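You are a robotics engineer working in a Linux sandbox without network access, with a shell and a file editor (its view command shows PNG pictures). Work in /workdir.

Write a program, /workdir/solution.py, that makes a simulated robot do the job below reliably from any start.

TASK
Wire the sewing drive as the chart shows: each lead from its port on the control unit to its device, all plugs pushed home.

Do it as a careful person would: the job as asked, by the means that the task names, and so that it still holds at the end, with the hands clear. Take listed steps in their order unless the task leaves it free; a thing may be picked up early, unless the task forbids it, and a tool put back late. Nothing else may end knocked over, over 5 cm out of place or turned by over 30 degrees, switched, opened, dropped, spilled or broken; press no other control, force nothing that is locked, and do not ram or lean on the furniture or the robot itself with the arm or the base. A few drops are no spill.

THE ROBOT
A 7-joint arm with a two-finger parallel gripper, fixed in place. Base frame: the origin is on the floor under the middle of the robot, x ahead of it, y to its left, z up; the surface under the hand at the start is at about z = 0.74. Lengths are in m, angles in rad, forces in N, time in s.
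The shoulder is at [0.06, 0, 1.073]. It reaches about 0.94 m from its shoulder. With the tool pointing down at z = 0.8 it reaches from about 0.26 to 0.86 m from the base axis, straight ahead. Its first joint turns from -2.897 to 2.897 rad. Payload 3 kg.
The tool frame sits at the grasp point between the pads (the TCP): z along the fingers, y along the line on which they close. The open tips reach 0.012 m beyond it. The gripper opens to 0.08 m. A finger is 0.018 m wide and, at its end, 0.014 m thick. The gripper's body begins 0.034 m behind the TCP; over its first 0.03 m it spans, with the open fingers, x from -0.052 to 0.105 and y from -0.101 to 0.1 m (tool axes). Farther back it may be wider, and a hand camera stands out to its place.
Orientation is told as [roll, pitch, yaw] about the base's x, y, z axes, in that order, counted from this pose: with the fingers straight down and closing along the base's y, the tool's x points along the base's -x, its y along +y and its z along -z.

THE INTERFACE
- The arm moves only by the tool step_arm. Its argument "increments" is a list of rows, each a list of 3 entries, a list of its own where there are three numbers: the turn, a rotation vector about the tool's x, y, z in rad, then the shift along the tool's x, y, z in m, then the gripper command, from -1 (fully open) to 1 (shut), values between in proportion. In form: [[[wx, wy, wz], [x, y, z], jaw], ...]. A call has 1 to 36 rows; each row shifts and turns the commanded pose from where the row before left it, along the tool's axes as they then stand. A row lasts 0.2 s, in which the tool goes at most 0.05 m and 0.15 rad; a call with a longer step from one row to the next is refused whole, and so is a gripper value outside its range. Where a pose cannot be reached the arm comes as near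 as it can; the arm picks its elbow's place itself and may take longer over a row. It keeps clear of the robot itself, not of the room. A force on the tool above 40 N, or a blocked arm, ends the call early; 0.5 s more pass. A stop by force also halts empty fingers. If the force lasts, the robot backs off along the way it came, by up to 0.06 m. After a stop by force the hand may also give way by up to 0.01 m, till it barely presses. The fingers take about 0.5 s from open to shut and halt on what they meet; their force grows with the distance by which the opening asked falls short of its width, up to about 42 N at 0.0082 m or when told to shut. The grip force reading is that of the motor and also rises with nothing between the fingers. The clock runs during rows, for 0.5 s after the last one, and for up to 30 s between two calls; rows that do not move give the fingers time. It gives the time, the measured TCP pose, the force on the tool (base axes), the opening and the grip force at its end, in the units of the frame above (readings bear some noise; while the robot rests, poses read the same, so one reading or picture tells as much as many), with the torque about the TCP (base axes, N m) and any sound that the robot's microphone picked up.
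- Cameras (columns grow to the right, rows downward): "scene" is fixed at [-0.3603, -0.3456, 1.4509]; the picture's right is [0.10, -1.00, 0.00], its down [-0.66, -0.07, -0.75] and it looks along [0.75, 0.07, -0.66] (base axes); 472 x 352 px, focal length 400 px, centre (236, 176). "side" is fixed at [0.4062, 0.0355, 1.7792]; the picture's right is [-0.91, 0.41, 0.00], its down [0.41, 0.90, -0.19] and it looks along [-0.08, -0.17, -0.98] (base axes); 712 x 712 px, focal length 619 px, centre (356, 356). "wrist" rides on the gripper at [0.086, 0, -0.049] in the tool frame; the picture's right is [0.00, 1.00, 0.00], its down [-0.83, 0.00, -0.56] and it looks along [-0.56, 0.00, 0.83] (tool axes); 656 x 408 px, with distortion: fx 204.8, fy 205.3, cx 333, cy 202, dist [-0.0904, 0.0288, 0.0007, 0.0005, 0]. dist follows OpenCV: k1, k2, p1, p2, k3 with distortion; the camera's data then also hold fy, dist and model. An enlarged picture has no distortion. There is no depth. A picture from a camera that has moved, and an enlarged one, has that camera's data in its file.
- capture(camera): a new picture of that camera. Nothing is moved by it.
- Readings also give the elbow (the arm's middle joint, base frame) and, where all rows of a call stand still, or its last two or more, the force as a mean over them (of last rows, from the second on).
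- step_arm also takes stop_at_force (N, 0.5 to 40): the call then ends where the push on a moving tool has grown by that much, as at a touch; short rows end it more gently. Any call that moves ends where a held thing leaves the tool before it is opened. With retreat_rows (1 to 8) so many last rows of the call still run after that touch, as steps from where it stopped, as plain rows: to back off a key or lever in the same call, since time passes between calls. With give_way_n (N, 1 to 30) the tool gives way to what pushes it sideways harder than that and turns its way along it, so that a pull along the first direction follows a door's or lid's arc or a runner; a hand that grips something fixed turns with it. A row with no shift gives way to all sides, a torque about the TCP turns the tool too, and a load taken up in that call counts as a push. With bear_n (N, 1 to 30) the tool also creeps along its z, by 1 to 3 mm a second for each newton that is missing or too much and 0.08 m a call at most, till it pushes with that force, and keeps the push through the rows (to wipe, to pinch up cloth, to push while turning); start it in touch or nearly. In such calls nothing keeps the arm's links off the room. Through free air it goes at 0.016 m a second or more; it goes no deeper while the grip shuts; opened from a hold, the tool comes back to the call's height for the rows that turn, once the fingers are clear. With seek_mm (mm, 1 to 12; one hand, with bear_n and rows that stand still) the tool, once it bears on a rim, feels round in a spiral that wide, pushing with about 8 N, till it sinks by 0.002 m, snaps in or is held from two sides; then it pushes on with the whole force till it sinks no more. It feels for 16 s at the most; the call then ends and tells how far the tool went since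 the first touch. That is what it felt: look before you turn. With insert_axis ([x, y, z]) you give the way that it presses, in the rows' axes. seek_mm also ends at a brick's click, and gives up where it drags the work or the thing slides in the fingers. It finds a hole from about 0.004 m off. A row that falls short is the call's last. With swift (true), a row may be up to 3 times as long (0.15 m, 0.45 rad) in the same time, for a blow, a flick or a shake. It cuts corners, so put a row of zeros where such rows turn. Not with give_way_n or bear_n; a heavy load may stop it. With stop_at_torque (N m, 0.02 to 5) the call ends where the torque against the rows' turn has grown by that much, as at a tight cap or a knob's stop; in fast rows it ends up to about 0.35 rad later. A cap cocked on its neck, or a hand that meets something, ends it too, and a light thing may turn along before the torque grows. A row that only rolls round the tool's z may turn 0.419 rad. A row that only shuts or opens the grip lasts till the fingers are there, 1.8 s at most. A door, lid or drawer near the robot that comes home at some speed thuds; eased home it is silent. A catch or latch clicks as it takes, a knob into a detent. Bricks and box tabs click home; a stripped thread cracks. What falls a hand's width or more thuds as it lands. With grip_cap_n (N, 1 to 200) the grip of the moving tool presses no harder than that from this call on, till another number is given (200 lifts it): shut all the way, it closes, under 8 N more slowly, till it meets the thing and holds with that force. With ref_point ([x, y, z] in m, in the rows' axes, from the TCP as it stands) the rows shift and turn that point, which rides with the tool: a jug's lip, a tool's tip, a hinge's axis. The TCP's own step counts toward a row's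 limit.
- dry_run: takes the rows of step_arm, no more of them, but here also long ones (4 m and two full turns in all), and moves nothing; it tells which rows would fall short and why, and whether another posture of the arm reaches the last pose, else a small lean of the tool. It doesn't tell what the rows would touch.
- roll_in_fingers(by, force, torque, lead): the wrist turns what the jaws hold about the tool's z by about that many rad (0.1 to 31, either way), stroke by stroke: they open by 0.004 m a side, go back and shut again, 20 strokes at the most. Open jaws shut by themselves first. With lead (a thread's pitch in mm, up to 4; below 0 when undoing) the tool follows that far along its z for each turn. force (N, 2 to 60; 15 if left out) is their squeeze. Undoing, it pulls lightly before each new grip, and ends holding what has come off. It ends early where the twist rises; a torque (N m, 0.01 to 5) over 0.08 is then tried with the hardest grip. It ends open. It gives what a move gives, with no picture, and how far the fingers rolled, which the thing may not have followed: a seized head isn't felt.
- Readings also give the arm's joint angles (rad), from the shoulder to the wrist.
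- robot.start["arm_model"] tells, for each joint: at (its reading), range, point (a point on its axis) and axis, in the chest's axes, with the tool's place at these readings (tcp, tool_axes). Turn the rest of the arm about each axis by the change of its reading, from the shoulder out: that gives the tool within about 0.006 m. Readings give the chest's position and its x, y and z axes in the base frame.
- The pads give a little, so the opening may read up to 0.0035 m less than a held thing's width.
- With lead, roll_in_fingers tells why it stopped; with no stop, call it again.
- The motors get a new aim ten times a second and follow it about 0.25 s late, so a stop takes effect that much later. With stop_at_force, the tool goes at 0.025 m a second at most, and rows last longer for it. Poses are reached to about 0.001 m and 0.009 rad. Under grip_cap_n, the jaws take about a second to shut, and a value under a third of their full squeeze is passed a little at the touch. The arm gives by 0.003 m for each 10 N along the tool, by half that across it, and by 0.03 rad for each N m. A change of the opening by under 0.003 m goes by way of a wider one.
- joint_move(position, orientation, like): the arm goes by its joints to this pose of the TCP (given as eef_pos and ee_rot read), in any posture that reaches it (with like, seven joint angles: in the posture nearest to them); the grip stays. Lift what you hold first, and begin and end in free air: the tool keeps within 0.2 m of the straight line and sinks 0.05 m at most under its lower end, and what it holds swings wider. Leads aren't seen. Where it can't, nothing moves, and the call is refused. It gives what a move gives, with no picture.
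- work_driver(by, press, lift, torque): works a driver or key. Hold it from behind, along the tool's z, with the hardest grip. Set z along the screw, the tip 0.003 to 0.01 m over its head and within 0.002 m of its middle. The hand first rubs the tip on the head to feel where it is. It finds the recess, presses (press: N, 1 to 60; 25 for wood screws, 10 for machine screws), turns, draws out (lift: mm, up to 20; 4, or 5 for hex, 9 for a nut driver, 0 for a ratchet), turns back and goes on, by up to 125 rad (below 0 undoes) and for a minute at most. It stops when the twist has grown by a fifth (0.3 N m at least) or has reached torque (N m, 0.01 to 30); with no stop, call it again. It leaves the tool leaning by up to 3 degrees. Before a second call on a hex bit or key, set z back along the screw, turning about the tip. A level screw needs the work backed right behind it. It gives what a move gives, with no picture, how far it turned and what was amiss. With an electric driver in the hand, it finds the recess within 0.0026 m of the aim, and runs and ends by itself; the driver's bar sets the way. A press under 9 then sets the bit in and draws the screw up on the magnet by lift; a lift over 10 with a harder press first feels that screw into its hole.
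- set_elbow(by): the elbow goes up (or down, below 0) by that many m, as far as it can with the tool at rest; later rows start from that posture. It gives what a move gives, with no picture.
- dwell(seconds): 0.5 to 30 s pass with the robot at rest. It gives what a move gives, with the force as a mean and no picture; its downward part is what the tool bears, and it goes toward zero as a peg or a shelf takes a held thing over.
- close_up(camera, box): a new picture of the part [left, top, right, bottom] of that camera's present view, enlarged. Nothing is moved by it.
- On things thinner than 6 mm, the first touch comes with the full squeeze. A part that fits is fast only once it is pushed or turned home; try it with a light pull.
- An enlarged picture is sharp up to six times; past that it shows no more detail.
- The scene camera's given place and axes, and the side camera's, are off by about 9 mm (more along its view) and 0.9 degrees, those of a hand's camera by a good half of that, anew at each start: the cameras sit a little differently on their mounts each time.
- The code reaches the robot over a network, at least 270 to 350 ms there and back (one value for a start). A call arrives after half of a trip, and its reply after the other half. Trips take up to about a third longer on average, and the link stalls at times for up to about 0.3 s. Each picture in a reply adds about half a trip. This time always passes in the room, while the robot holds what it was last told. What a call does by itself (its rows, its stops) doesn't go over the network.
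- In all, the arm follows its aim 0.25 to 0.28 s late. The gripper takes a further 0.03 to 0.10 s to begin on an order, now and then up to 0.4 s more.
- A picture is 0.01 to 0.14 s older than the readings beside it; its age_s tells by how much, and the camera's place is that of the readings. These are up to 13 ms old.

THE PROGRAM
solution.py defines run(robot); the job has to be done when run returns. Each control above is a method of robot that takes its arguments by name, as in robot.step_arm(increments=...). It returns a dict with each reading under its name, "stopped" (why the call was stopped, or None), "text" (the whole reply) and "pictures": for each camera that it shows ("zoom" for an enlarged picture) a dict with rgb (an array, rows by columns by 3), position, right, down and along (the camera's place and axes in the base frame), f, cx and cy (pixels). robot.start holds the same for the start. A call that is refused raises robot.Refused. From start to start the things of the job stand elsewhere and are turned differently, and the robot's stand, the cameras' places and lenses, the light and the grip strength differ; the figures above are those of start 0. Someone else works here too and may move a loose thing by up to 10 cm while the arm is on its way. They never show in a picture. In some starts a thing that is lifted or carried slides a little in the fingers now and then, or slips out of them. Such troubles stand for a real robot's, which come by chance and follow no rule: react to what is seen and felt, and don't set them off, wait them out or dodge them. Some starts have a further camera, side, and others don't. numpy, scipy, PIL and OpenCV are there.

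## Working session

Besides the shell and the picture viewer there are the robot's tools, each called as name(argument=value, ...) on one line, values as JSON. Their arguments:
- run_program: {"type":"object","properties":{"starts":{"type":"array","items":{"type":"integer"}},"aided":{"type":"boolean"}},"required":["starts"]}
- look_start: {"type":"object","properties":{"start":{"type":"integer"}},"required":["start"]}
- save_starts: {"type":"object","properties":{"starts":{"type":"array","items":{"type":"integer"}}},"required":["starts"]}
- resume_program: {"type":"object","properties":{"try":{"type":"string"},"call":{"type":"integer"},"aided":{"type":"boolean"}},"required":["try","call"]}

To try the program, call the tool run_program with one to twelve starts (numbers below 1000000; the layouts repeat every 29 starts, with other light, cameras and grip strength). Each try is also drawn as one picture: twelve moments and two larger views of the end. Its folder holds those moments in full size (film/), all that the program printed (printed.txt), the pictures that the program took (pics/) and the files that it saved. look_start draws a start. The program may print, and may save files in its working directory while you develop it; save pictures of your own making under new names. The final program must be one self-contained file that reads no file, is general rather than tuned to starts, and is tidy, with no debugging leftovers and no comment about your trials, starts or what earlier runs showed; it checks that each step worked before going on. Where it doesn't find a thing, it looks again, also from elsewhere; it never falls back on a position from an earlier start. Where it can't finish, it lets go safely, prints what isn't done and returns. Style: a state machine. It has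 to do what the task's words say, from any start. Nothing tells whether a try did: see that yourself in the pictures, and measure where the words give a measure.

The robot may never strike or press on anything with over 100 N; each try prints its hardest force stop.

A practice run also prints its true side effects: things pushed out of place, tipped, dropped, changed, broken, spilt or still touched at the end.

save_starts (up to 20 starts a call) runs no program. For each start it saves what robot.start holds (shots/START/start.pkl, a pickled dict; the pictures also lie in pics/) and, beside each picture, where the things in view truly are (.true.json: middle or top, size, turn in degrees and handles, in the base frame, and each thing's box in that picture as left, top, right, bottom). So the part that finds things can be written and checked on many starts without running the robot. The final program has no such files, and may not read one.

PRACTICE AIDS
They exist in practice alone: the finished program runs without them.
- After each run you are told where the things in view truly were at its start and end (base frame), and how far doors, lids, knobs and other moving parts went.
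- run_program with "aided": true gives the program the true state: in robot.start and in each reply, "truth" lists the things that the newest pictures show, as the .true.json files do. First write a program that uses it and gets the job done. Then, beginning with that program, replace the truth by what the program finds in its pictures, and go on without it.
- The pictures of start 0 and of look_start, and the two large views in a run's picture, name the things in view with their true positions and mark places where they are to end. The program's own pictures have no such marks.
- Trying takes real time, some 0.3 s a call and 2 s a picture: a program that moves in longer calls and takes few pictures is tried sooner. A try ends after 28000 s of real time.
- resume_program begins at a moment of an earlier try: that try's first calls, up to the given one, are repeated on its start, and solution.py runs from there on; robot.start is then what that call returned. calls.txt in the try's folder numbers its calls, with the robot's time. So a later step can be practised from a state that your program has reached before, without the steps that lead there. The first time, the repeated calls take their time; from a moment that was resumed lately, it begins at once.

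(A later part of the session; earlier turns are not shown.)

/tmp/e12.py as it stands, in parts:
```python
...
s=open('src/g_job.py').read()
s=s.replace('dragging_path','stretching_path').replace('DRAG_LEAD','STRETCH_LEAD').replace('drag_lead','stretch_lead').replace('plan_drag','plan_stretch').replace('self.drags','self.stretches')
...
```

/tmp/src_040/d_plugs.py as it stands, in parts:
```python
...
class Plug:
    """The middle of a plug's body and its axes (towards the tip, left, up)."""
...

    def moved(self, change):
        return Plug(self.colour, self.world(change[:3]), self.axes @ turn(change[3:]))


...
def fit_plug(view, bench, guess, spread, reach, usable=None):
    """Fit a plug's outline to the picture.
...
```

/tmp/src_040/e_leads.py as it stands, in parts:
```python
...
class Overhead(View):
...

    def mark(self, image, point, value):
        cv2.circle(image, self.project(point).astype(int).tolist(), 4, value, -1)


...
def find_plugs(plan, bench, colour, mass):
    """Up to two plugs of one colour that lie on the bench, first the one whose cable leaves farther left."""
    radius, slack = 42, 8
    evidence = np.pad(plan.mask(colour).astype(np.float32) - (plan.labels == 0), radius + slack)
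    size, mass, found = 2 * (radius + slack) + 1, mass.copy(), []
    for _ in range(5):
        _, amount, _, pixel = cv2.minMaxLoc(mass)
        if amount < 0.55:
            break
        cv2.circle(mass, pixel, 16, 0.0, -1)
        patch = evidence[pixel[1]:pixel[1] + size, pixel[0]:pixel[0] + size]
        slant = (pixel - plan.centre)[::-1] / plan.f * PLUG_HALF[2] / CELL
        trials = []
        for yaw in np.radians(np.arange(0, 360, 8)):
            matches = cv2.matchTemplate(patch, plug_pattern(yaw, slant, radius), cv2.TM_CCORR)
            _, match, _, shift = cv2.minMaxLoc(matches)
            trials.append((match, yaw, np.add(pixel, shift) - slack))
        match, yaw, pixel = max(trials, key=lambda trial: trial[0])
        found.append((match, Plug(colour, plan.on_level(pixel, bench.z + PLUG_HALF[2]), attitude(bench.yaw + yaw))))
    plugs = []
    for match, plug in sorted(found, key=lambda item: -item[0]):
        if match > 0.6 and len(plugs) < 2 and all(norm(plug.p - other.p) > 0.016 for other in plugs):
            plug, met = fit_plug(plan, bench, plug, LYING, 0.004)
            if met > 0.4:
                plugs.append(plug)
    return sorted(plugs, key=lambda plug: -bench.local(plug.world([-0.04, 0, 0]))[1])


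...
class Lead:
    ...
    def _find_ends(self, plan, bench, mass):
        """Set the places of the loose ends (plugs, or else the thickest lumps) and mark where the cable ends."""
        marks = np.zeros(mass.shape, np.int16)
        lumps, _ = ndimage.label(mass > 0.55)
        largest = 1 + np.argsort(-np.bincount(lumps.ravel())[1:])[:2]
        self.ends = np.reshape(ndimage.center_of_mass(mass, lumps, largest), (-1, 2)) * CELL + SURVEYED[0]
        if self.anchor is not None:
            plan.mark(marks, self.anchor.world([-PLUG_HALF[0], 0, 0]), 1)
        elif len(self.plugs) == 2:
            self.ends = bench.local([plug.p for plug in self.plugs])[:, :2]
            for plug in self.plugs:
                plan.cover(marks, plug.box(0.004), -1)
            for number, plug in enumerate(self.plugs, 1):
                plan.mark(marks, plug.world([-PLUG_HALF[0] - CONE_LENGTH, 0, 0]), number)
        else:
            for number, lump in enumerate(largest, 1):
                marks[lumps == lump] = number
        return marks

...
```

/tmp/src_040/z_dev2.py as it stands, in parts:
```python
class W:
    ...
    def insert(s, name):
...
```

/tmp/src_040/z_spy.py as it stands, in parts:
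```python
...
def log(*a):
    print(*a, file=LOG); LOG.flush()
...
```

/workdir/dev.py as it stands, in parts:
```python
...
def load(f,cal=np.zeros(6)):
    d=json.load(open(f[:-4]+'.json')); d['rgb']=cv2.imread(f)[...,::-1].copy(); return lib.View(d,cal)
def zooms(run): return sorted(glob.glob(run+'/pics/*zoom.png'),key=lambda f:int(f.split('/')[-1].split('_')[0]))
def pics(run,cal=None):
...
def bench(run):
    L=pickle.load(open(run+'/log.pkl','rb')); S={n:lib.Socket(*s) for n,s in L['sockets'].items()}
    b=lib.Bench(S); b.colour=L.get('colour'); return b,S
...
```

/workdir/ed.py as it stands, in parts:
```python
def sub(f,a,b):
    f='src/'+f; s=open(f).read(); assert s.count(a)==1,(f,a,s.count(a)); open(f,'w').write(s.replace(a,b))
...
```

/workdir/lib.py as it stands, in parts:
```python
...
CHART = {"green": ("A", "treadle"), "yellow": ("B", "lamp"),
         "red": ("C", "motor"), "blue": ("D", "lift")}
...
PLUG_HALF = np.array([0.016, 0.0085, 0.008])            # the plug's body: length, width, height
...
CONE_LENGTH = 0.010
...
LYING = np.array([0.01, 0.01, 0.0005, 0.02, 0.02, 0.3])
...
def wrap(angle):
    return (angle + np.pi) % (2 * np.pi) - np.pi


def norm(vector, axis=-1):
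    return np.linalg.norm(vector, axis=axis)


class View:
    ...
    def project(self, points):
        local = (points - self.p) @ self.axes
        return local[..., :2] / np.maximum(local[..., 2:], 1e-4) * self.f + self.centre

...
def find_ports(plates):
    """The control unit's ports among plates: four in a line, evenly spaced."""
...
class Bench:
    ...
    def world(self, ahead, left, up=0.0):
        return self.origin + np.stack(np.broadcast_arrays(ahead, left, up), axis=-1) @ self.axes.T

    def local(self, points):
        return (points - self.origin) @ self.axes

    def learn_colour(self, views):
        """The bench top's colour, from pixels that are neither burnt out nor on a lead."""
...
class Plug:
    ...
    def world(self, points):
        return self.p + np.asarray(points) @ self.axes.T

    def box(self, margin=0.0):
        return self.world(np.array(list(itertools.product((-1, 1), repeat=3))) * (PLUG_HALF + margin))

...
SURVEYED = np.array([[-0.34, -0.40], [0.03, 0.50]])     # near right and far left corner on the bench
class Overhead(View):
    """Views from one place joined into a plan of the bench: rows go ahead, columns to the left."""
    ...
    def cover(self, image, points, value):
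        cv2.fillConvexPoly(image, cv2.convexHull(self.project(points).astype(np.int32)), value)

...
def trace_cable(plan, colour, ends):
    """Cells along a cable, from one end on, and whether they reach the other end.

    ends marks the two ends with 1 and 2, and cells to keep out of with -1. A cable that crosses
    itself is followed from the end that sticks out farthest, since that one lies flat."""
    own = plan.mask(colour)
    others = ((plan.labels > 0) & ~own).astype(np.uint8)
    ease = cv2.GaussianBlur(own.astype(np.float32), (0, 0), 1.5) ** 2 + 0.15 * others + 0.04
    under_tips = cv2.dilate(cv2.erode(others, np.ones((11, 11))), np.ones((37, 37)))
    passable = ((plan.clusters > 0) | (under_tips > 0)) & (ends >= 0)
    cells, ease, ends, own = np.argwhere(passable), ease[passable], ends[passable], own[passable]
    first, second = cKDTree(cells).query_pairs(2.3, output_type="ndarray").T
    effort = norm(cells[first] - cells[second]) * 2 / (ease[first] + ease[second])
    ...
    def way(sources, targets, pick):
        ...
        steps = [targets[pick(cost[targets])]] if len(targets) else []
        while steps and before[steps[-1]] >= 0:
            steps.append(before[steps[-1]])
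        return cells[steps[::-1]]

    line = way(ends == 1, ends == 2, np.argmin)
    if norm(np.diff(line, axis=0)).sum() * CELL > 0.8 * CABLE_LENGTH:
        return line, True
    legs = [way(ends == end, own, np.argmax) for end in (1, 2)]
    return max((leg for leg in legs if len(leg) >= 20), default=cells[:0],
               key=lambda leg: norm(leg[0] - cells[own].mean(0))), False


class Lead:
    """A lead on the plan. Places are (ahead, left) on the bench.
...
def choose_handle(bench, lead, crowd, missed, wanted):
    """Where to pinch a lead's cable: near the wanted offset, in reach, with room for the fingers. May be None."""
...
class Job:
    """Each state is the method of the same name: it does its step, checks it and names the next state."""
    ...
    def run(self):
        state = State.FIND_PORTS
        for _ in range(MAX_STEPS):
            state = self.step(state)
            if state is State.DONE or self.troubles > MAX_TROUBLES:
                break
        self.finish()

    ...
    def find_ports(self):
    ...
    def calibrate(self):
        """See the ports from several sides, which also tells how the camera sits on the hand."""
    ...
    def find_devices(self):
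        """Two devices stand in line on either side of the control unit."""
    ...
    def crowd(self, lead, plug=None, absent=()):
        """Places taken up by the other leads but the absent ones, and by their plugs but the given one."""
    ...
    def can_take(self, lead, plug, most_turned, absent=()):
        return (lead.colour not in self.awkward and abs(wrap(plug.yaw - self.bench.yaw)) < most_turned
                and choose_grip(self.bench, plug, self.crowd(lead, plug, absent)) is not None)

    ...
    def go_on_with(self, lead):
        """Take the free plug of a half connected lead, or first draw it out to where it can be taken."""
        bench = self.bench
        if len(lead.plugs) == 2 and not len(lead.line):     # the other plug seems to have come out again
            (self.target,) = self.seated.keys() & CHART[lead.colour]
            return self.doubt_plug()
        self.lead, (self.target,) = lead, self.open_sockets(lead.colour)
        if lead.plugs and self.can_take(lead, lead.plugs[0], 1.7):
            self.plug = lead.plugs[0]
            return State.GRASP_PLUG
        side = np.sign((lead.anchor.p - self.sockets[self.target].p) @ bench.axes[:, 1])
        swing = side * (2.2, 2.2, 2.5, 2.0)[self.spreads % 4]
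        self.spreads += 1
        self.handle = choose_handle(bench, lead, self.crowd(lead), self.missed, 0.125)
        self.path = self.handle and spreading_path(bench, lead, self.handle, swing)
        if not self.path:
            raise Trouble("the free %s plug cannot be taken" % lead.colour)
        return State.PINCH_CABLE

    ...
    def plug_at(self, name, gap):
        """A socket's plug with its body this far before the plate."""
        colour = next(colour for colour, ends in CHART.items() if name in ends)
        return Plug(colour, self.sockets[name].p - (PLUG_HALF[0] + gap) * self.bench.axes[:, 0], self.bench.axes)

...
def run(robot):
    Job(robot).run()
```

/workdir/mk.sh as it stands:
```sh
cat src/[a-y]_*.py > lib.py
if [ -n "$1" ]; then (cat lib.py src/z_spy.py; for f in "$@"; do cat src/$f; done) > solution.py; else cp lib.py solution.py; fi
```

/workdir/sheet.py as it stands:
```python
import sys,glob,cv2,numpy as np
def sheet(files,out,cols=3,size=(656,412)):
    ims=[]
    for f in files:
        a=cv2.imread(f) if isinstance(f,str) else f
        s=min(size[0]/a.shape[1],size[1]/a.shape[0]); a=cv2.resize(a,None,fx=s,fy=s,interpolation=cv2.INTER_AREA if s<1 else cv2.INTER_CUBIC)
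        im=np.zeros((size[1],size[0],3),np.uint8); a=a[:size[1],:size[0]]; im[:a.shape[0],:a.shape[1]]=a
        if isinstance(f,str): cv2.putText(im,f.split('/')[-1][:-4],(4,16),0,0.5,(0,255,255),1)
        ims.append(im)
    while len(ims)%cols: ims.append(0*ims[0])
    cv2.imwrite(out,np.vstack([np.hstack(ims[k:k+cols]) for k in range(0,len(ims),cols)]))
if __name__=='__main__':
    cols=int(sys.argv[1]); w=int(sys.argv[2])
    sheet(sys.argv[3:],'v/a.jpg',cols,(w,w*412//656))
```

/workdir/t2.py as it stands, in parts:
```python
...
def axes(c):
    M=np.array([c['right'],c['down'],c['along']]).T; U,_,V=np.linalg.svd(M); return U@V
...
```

```bash
cd /workdir; python3 - <<'E'
import glob,cv2,dev
from sheet import sheet
z=dev.zooms('runs/041_start2015'); print(len(z))
ims=[]
for f in z[-44:-8]:
    im=cv2.imread(f); cv2.putText(im,f.split('/')[-1].split('_')[0],(4,36),0,1.4,(0,255,255),3); ims.append(im)
sheet(ims,'v/a.jpg',6,(270,170))
E
grep -v 'step_arm$\|close_up$\|joint_move$' runs/041_start2015/calls.txt | head
```

```text
131
```

View /workdir/v/a.jpg

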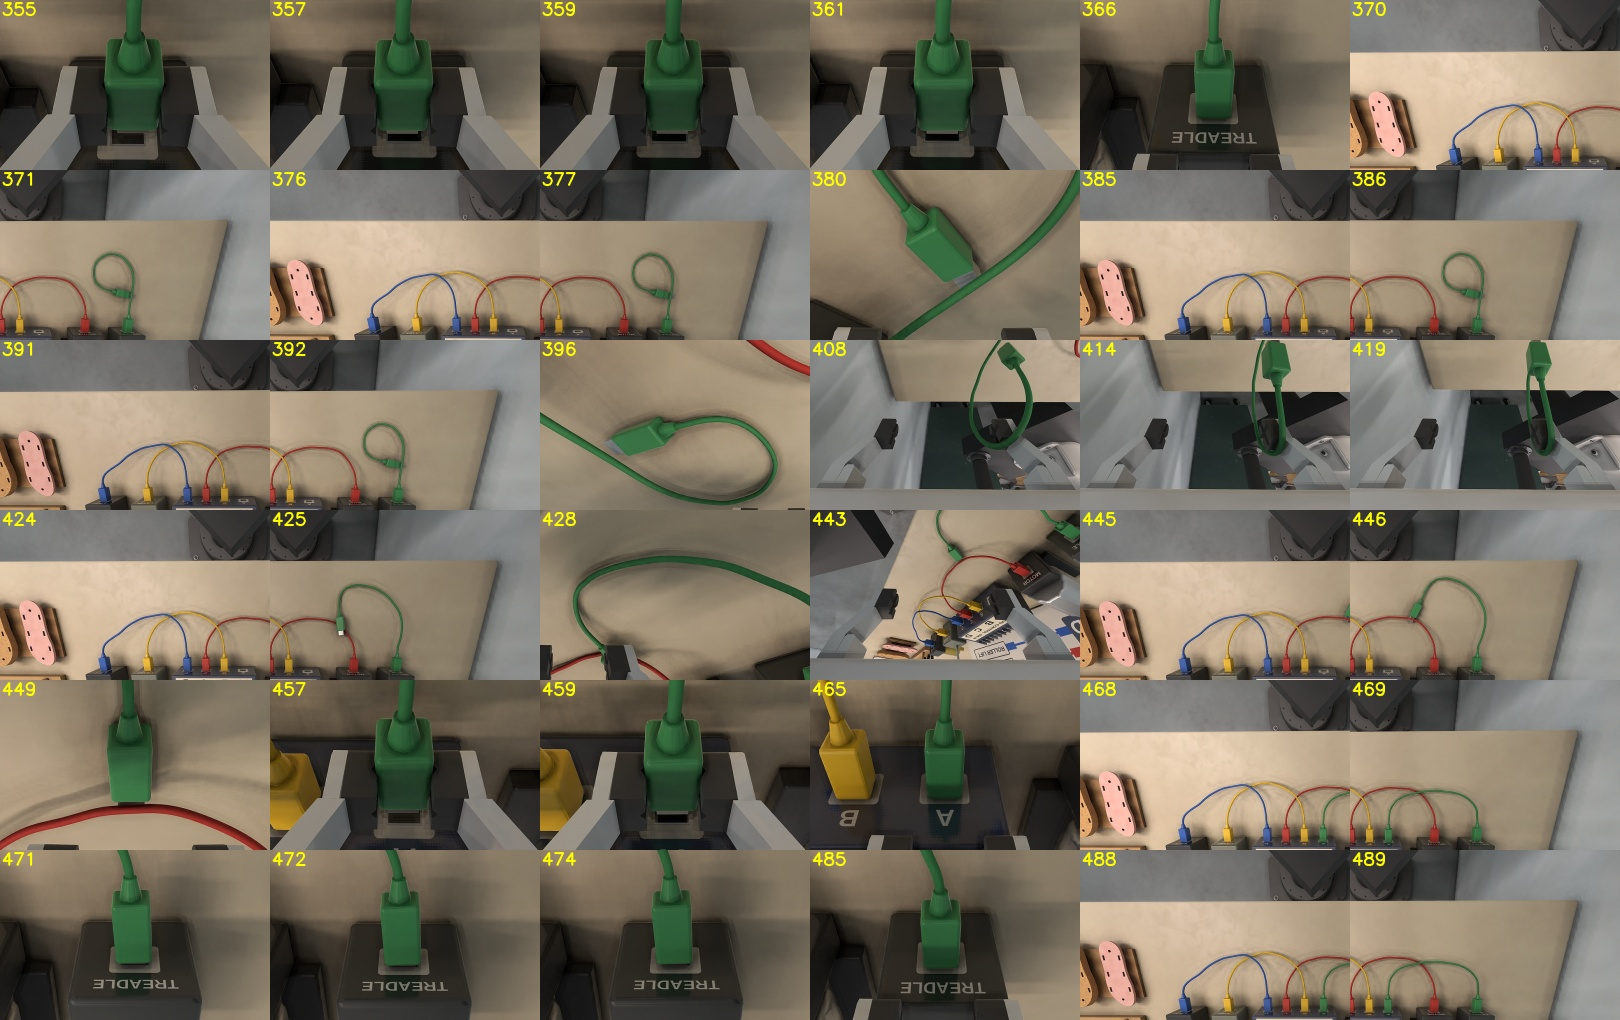

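```bash
cd /workdir; cat > /tmp/rp.py <<'E'
import sys; sys.path.insert(0,'/workdir')
import dev,lib,cv2,numpy as np,pickle,glob,json,os
def setup(run):
    Z=dev.zooms(run); it=iter(Z)
    class A:
        correction=np.zeros(6)
        def look(s,p): return dev.load(next(it),s.correction)
        def __getattr__(s,n): return lambda *a,**k:None
    class R: Refused=KeyError; start={'pictures':{'scene':None}}
    lib.Arm0=lib.Arm; lib.Arm=lambda r:A(); g=lib.guess_direction; lib.guess_direction=lambda p:0
    j=lib.Job(R()); lib.Arm=lib.Arm0
    j.find_ports(); j.calibrate(); j.find_devices()
    V={int(f.split('/')[-1].split('_')[0]):f for f in Z}
    j.bench.learn_colour([dev.load(next(it),j.arm.correction) for _ in range(2)])
    return j,V
def survey(j,V,n,names):
    b=j.bench; j.seated={k:j.plug_at(k,0) for k in names}
    plan=lib.Overhead([dev.load(V[k],j.arm.correction) for k in (n,n+1)],b,j.seated.values())
    for c,ends in lib.CHART.items(): j.leads[c]=lib.Lead(plan,b,c,[j.seated[e] for e in ends if e in j.seated])
    return plan
def draw(j,plan,L,h=None):
    b=j.bench; im=cv2.resize(plan.rgb[...,::-1],None,fx=2,fy=2)
    px=lambda q:tuple(((np.array(q)-lib.SURVEYED[0])/lib.CELL*2)[::-1].astype(int).tolist())
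    for k,q in enumerate(L.line): cv2.circle(im,px(q),1,(255,0,int(255*k/len(L.line))),-1)
    for p in L.plugs: cv2.arrowedLine(im,px(b.local(p.p)[:2]),px(b.local(p.world([0.03,0,0]))[:2]),(0,0,255),1)
    if h: cv2.circle(im,px(h.place),6,(0,255,255),2)
    return im[::-1,::-1]
if __name__=='__main__':
    j,V=setup('runs/041_start2015'); b=j.bench; ims=[]
    for n in (370,376,385,391,424,445):
        plan=survey(j,V,n,[k for k in lib.ROW if k!='A']); L=j.leads['green']
        h=lib.choose_handle(b,L,j.crowd(L),[],0.125)
        print(n,[((b.local(p.p)[:2]*1e3).round().tolist(),round(np.degrees(lib.wrap(p.yaw-b.yaw))),j.can_take(L,p,1.7)) for p in L.plugs],'len',len(L.line)*2,h and (h.place.round(3),round(np.degrees(h.yaw)),round(h.offset,3)))
        ims.append(draw(j,plan,L,h)[:480,300:780].copy())
    from sheet import sheet
    sheet(ims,'v/a.jpg',3,(400,400))
E
python3 /tmp/rp.py
```

```text
370 [([-88.0, 261.0], -103, False), ([-84.0, 275.0], 78, False)] len 206 None
376 [([-84.0, 275.0], 77, True)] len 206 (array([-0.161,  0.205]), 149, np.float64(0.046))
385 [([-89.0, 255.0], -103, False), ([-84.0, 275.0], 77, False)] len 206 None
391 [([-84.0, 275.0], 78, True)] len 204 (array([-0.16 ,  0.204]), 150, np.float64(0.044))
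424 [([-110.0, 144.0], 8, False)] len 366 (array([-0.182,  0.147]), -34, np.float64(0.124))
445 [([-140.0, 131.0], -26, True)] len 362 (array([-0.201,  0.165]), -50, np.float64(0.124))
```

View /workdir/v/a.jpg

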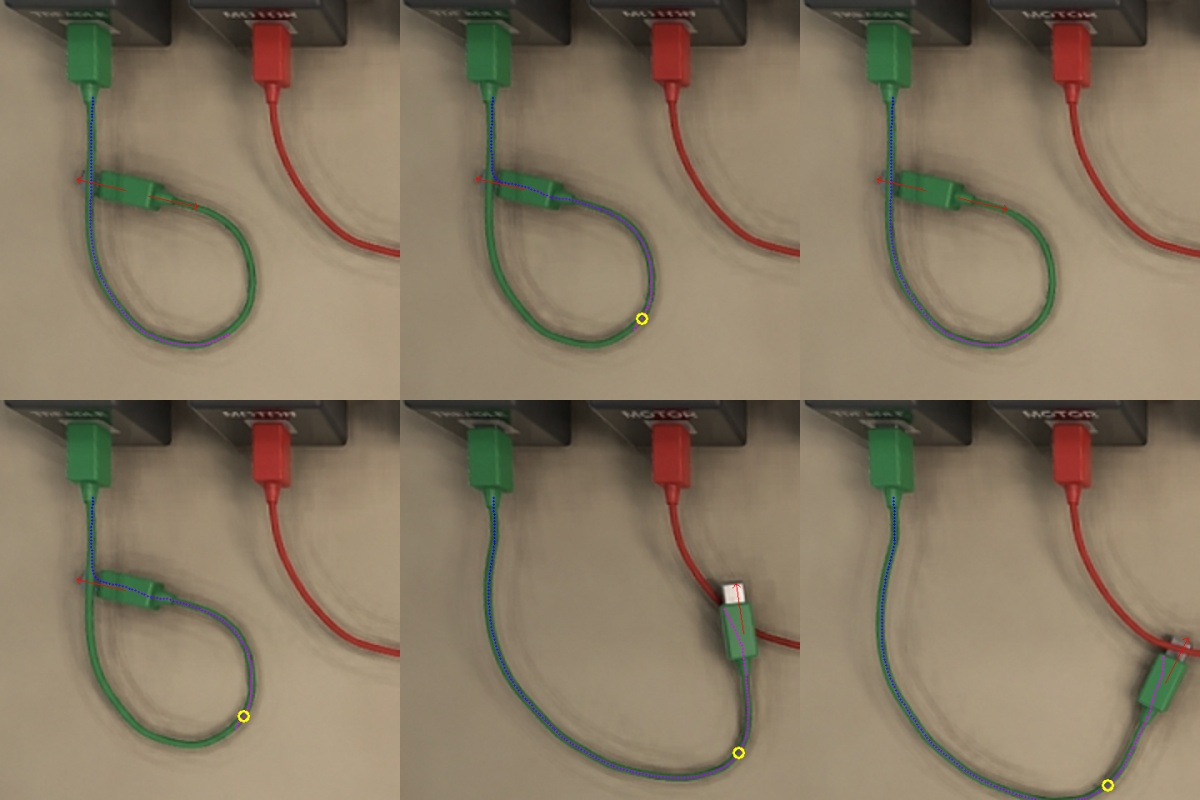

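```bash
cd /workdir; cat > /tmp/e1.py <<'E'
from ed import *
sub('e_leads.py','''        if match > 0.6 and len(plugs) < 2 and all(norm(plug.p - other.p) > 0.016 for other in plugs):
            plug, met = fit_plug(plan, bench, plug, LYING, 0.004)
            if met > 0.4:
                plugs.append(plug)
''','''        if match > 0.6 and len(plugs) < 2:
            plug, met = fit_plug(plan, bench, plug, LYING, 0.004)
            if met > 0.4 and not any(other.overlaps(plug) for other in plugs):
                plugs.append(plug)
''')
sub('d_plugs.py','''    def moved(self, change):''','''    def overlaps(self, other):
        return norm((other.p - self.p) @ self.axes / PLUG_HALF) < 1.75

    def moved(self, change):''')
sub('e_leads.py','''    def mark(self, image, point, value):
        cv2.circle(image, self.project(point).astype(int).tolist(), 4, value, -1)
''','''    def mark(self, image, point, value, radius=4):
        cv2.circle(image, self.project(point).astype(int).tolist(), radius, value, -1)
''')
sub('e_leads.py','''        if self.anchor is not None:
            plan.mark(marks, self.anchor''','''        if self.anchor is not None:
            for plug in self.plugs:     # no short cut through a plug that touches its own cable
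                plan.mark(marks, plug.world([-PLUG_HALF[0] - CONE_LENGTH / 2, 0, 0]), -1, 11)
            plan.mark(marks, self.anchor''')
E
PYTHONPATH=. python3 /tmp/e1.py; sh mk.sh; python3 /tmp/rp.py
cat > /tmp/reg.py <<'E'
import sys; sys.path.insert(0,'/workdir'); sys.path.insert(0,'/workdir/v')
import dev,lib,clean_040 as old,numpy as np,glob,re
from multiprocessing import Pool
def one(run):
    P=dev.pics(run); b,S=dev.bench(run); out=[]; n_l=0
    seated=[]; target=None; last=None; todo=[]
    for l in open(run+'/log.txt'):
        w=l.split()
        if w[:1]==['take']: target=w[2]
        if w[:1]==['STATE']:
            if last=='CHECK_PLUG' and w[1]=='SURVEY' and target not in seated: seated=seated+[target]
            if w[1]=='CHOOSE': todo.append((int(w[2]),seated))
            last=w[1]
    for n,names in todo[:26]:
        if n not in P or n-1 not in P: continue
        st={k:lib.Plug(next(c for c,e in lib.CHART.items() if k in e),S[k].p-0.016*b.axes[:,0],b.axes) for k in names if k in S}
        plan=lib.Overhead([P[n-1],P[n]],b,st.values())
        for c,e in lib.CHART.items():
            s=[st[k] for k in e if k in st]
            if len(s)==2: continue
            A=old.Lead(plan,b,c,s); B=lib.Lead(plan,b,c,s); n_l+=1
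            d=(len(A.line)-len(B.line))*2
            if len(A.plugs)!=len(B.plugs) or any(lib.norm(p.p-q.p)>0.002 for p,q in zip(A.plugs,B.plugs)) or not (25<d<65 if s and B.plugs else abs(d)<5):
                f=lambda L:([(*(b.local(p.p)[:2]*1e3).round().astype(int).tolist(),round(np.degrees(lib.wrap(p.yaw-b.yaw)))) for p in L.plugs],len(L.line)*2)
                out.append('%s %d %s %d old %s new %s'%(run[5:],n,c,len(s),f(A),f(B)))
    return n_l,out
if __name__=='__main__':
    R=Pool(4).map(one,sorted(glob.glob('runs/03[678]_*')))
    print(sum(r[0] for r in R),'leads',sum(len(r[1]) for r in R),'differ'); print('\n'.join([l for r in R for l in r[1][:3]][:30]))
E
timeout 560 python3 /tmp/reg.py
```

```text
370 [([-84.0, 275.0], 78, True)] len 314 (array([-0.108,  0.21 ]), 43, np.float64(0.124))
376 [([-84.0, 275.0], 77, True)] len 316 (array([-0.108,  0.21 ]), 44, np.float64(0.124))
385 [([-84.0, 275.0], 77, True)] len 314 (array([-0.108,  0.21 ]), 44, np.float64(0.124))
391 [([-84.0, 275.0], 78, True)] len 316 (array([-0.108,  0.21 ]), 44, np.float64(0.124))
424 [([-110.0, 144.0], 8, False)] len 316 (array([-0.182,  0.147]), -34, np.float64(0.124))
445 [([-140.0, 131.0], -26, True)] len 312 (array([-0.201,  0.165]), -50, np.float64(0.124))
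```

View /workdir/v/a.jpg

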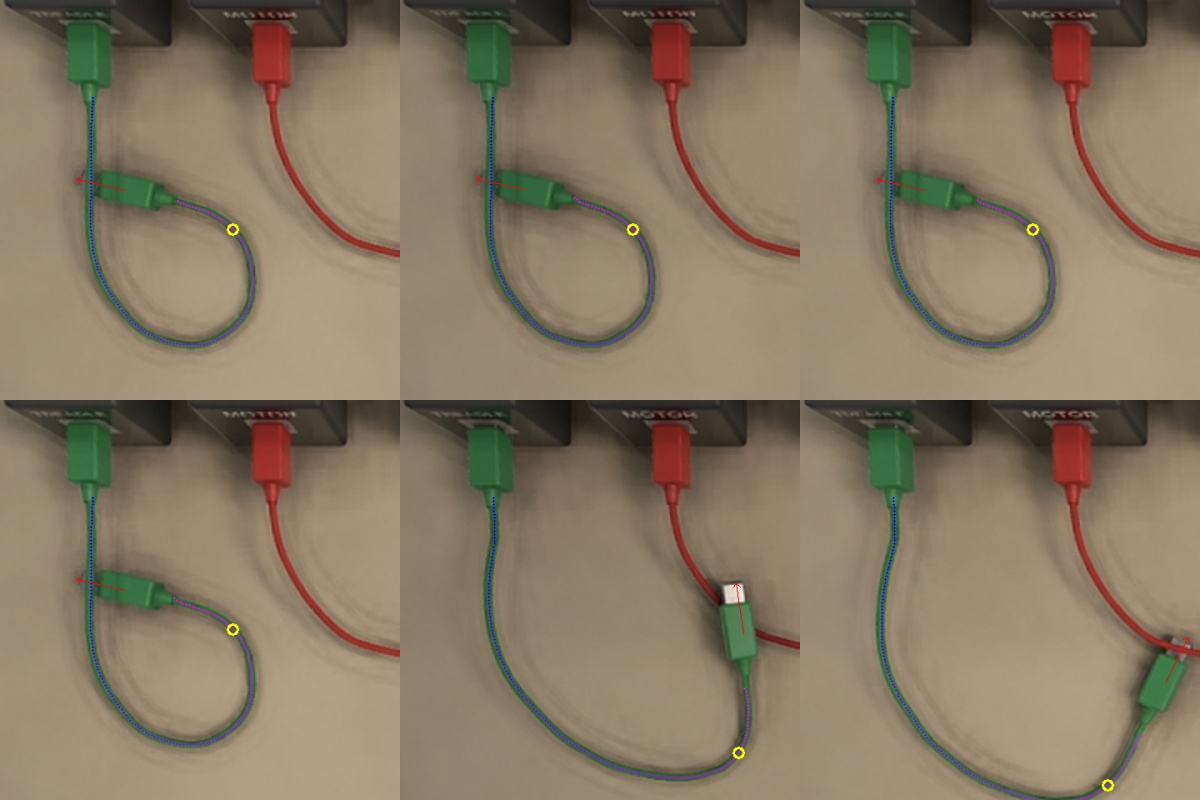

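```bash
cd /workdir; nproc; sed -i "s/Pool(4).map(one,sorted(glob.glob('runs\/03\[678\]_\*')))/map(one,sys.argv[1:]); R=list(R)/; s/todo\[:26\]/todo[:22]/" /tmp/reg.py; export OMP_NUM_THREADS=1 OPENBLAS_NUM_THREADS=1; time timeout 560 python3 /tmp/reg.py runs/037_start327 runs/037_start346 runs/037_start358 runs/038_start385 runs/038_start372 runs/036_start314 runs/036_start298 runs/037_start340
```

```text
2
real	9m20.016s
user	8m53.997s
sys	0m17.670s
```

```bash
cd /workdir; export OMP_NUM_THREADS=1 OPENBLAS_NUM_THREADS=1; python3 - <<'E'
import time,dev,lib,cv2
t=time.time(); run='runs/037_start346'; P=dev.pics(run); b,S=dev.bench(run); print(time.time()-t)
n=[n for n in sorted(P) if n+1 in P and b.local(P[n].p)[2]>0.35][3]
t=time.time(); plan=lib.Overhead([P[n],P[n+1]],b,[]); print(time.time()-t)
for c in lib.CHART:
    t=time.time(); lib.Lead(plan,b,c,[]); print(c,time.time()-t)
E
ps aux --sort=-%cpu | head -4 | cut -c1-150
```

```text
1.0268523693084717
0.22527360916137695
green 0.6941771507263184
yellow 0.6714894771575928
red 0.512221097946167
blue 0.7002677917480469
USER       PID %CPU %MEM    VSZ   RSS TTY      STAT START   TIME COMMAND
root         1  0.6  0.3  65648 13440 ?        S<Ll 12:08   2:07 /process_api --firecracker-init --addr 0.0.0.0:2024 --max-ws-buffer-size 32768 --bloc
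root      5554  0.5  0.0      0     0 ?        I    16:34   0:19 [kdamond.0]
```

```bash
cd /workdir; export OMP_NUM_THREADS=1 OPENBLAS_NUM_THREADS=1; sed -i 's/for n,names in todo\[:22\]:/for n,names in todo[:22][::2]:/' /tmp/reg.py; (timeout 550 python3 /tmp/reg.py runs/037_start327 runs/037_start346 runs/037_start358 runs/038_start385 > /tmp/r1 &  timeout 550 python3 /tmp/reg.py runs/038_start372 runs/036_start314 runs/036_start298 runs/037_start340 > /tmp/r2; wait); cat /tmp/r1 /tmp/r2
```

```text
137 leads 3 differ
037_start327 378 green 1 old ([(-56, 268, -42), (-90, 297, 78)], 226) new ([(-56, 268, -42), (-90, 297, 78)], 58)
037_start327 428 green 1 old ([(-35, 66, 3), (-143, 28, -129)], 0) new ([(-35, 66, 3), (-143, 28, -129)], 0)
037_start327 458 green 1 old ([(-35, 67, 3), (-143, 29, -129)], 0) new ([(-35, 67, 3), (-143, 29, -129)], 0)
121 leads 3 differ
038_start372 461 green 1 old ([(-51, 209, 42)], 356) new ([(-51, 209, 42)], 380)
036_start314 369 green 1 old ([(-55, 204, 38)], 354) new ([(-55, 204, 38)], 368)
037_start340 412 green 1 old ([(-61, 189, 27)], 356) new ([(-61, 189, 27)], 364)
```

```bash
cd /workdir; cat > /tmp/e1.py <<'E'
from ed import *
sub('e_leads.py','''            for plug in self.plugs:     # no short cut through a plug that touches its own cable
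''','''            for plug in self.plugs:     # no short cut through a plug that touches its own cable
                plan.cover(marks, plug.box(0.004), 3)
''')
sub('e_leads.py','''    ends marks the two ends with 1 and 2, and cells to keep out of with -1. A cable that crosses
    itself is followed from the end that sticks out farthest, since that one lies flat."""''','''    ends marks the two ends with 1 and 2, cells to keep out of with -1 and cells not to stop on with 3. A cable
    that crosses itself is followed from the end that sticks out farthest, since that one lies flat."""''')
sub('e_leads.py','way(ends == end, own, np.argmax)','way(ends == end, own & (ends < 3), np.argmax)')
sub('g_job.py','''if len(lead.plugs) == 2 and not len(lead.line):     # the''','''if len(lead.plugs) == 2 and np.all(lead.offsets < 0):     # the''')
E
PYTHONPATH=. python3 /tmp/e1.py; sh mk.sh; export OMP_NUM_THREADS=1 OPENBLAS_NUM_THREADS=1; python3 /tmp/rp.py; sed -i 's/if len(s)==2: continue/if len(s)!=1: continue/; s/todo\[:22\]\[::2\]/[t for t in todo[:26] if len(t[1])%2]/' /tmp/reg.py; (timeout 500 python3 /tmp/reg.py runs/036_* runs/037_start3[12]* > /tmp/r1 &  timeout 500 python3 /tmp/reg.py runs/038_* runs/037_start3[345]* > /tmp/r2; wait); cat /tmp/r1 /tmp/r2; python3 /tmp/unused.py; awk 'length>120' lib.py
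```

```text
370 [([-84.0, 275.0], 78, True)] len 314 (array([-0.108,  0.21 ]), 43, np.float64(0.124))
376 [([-84.0, 275.0], 77, True)] len 316 (array([-0.108,  0.21 ]), 44, np.float64(0.124))
385 [([-84.0, 275.0], 77, True)] len 314 (array([-0.108,  0.21 ]), 44, np.float64(0.124))
391 [([-84.0, 275.0], 78, True)] len 316 (array([-0.108,  0.21 ]), 44, np.float64(0.124))
424 [([-110.0, 144.0], 8, False)] len 316 (array([-0.182,  0.147]), -34, np.float64(0.124))
445 [([-140.0, 131.0], -26, True)] len 312 (array([-0.201,  0.165]), -50, np.float64(0.124))
80 leads 11 differ
037_start327 358 green 1 old ([(-99, 287, -29), (-108, 292, 152)], 190) new ([(-108, 292, 152)], 172)
037_start327 378 green 1 old ([(-56, 268, -42), (-90, 297, 78)], 226) new ([(-56, 268, -42), (-90, 297, 78)], 0)
037_start327 404 green 1 old ([(-151, 356, 83), (-131, 291, -12)], 0) new ([(-151, 356, 83), (-131, 291, -12)], 0)
124 leads 1 differ
038_start385 432 green 1 old ([(-24, 210, 37)], 402) new ([(-24, 210, 37)], 410)
```

```bash
cd /workdir; sh mk.sh; cp solution.py v/clean_042.py; cp -r src /tmp/src_042; python3 -c "import solution"
```

```text
(no output)
```

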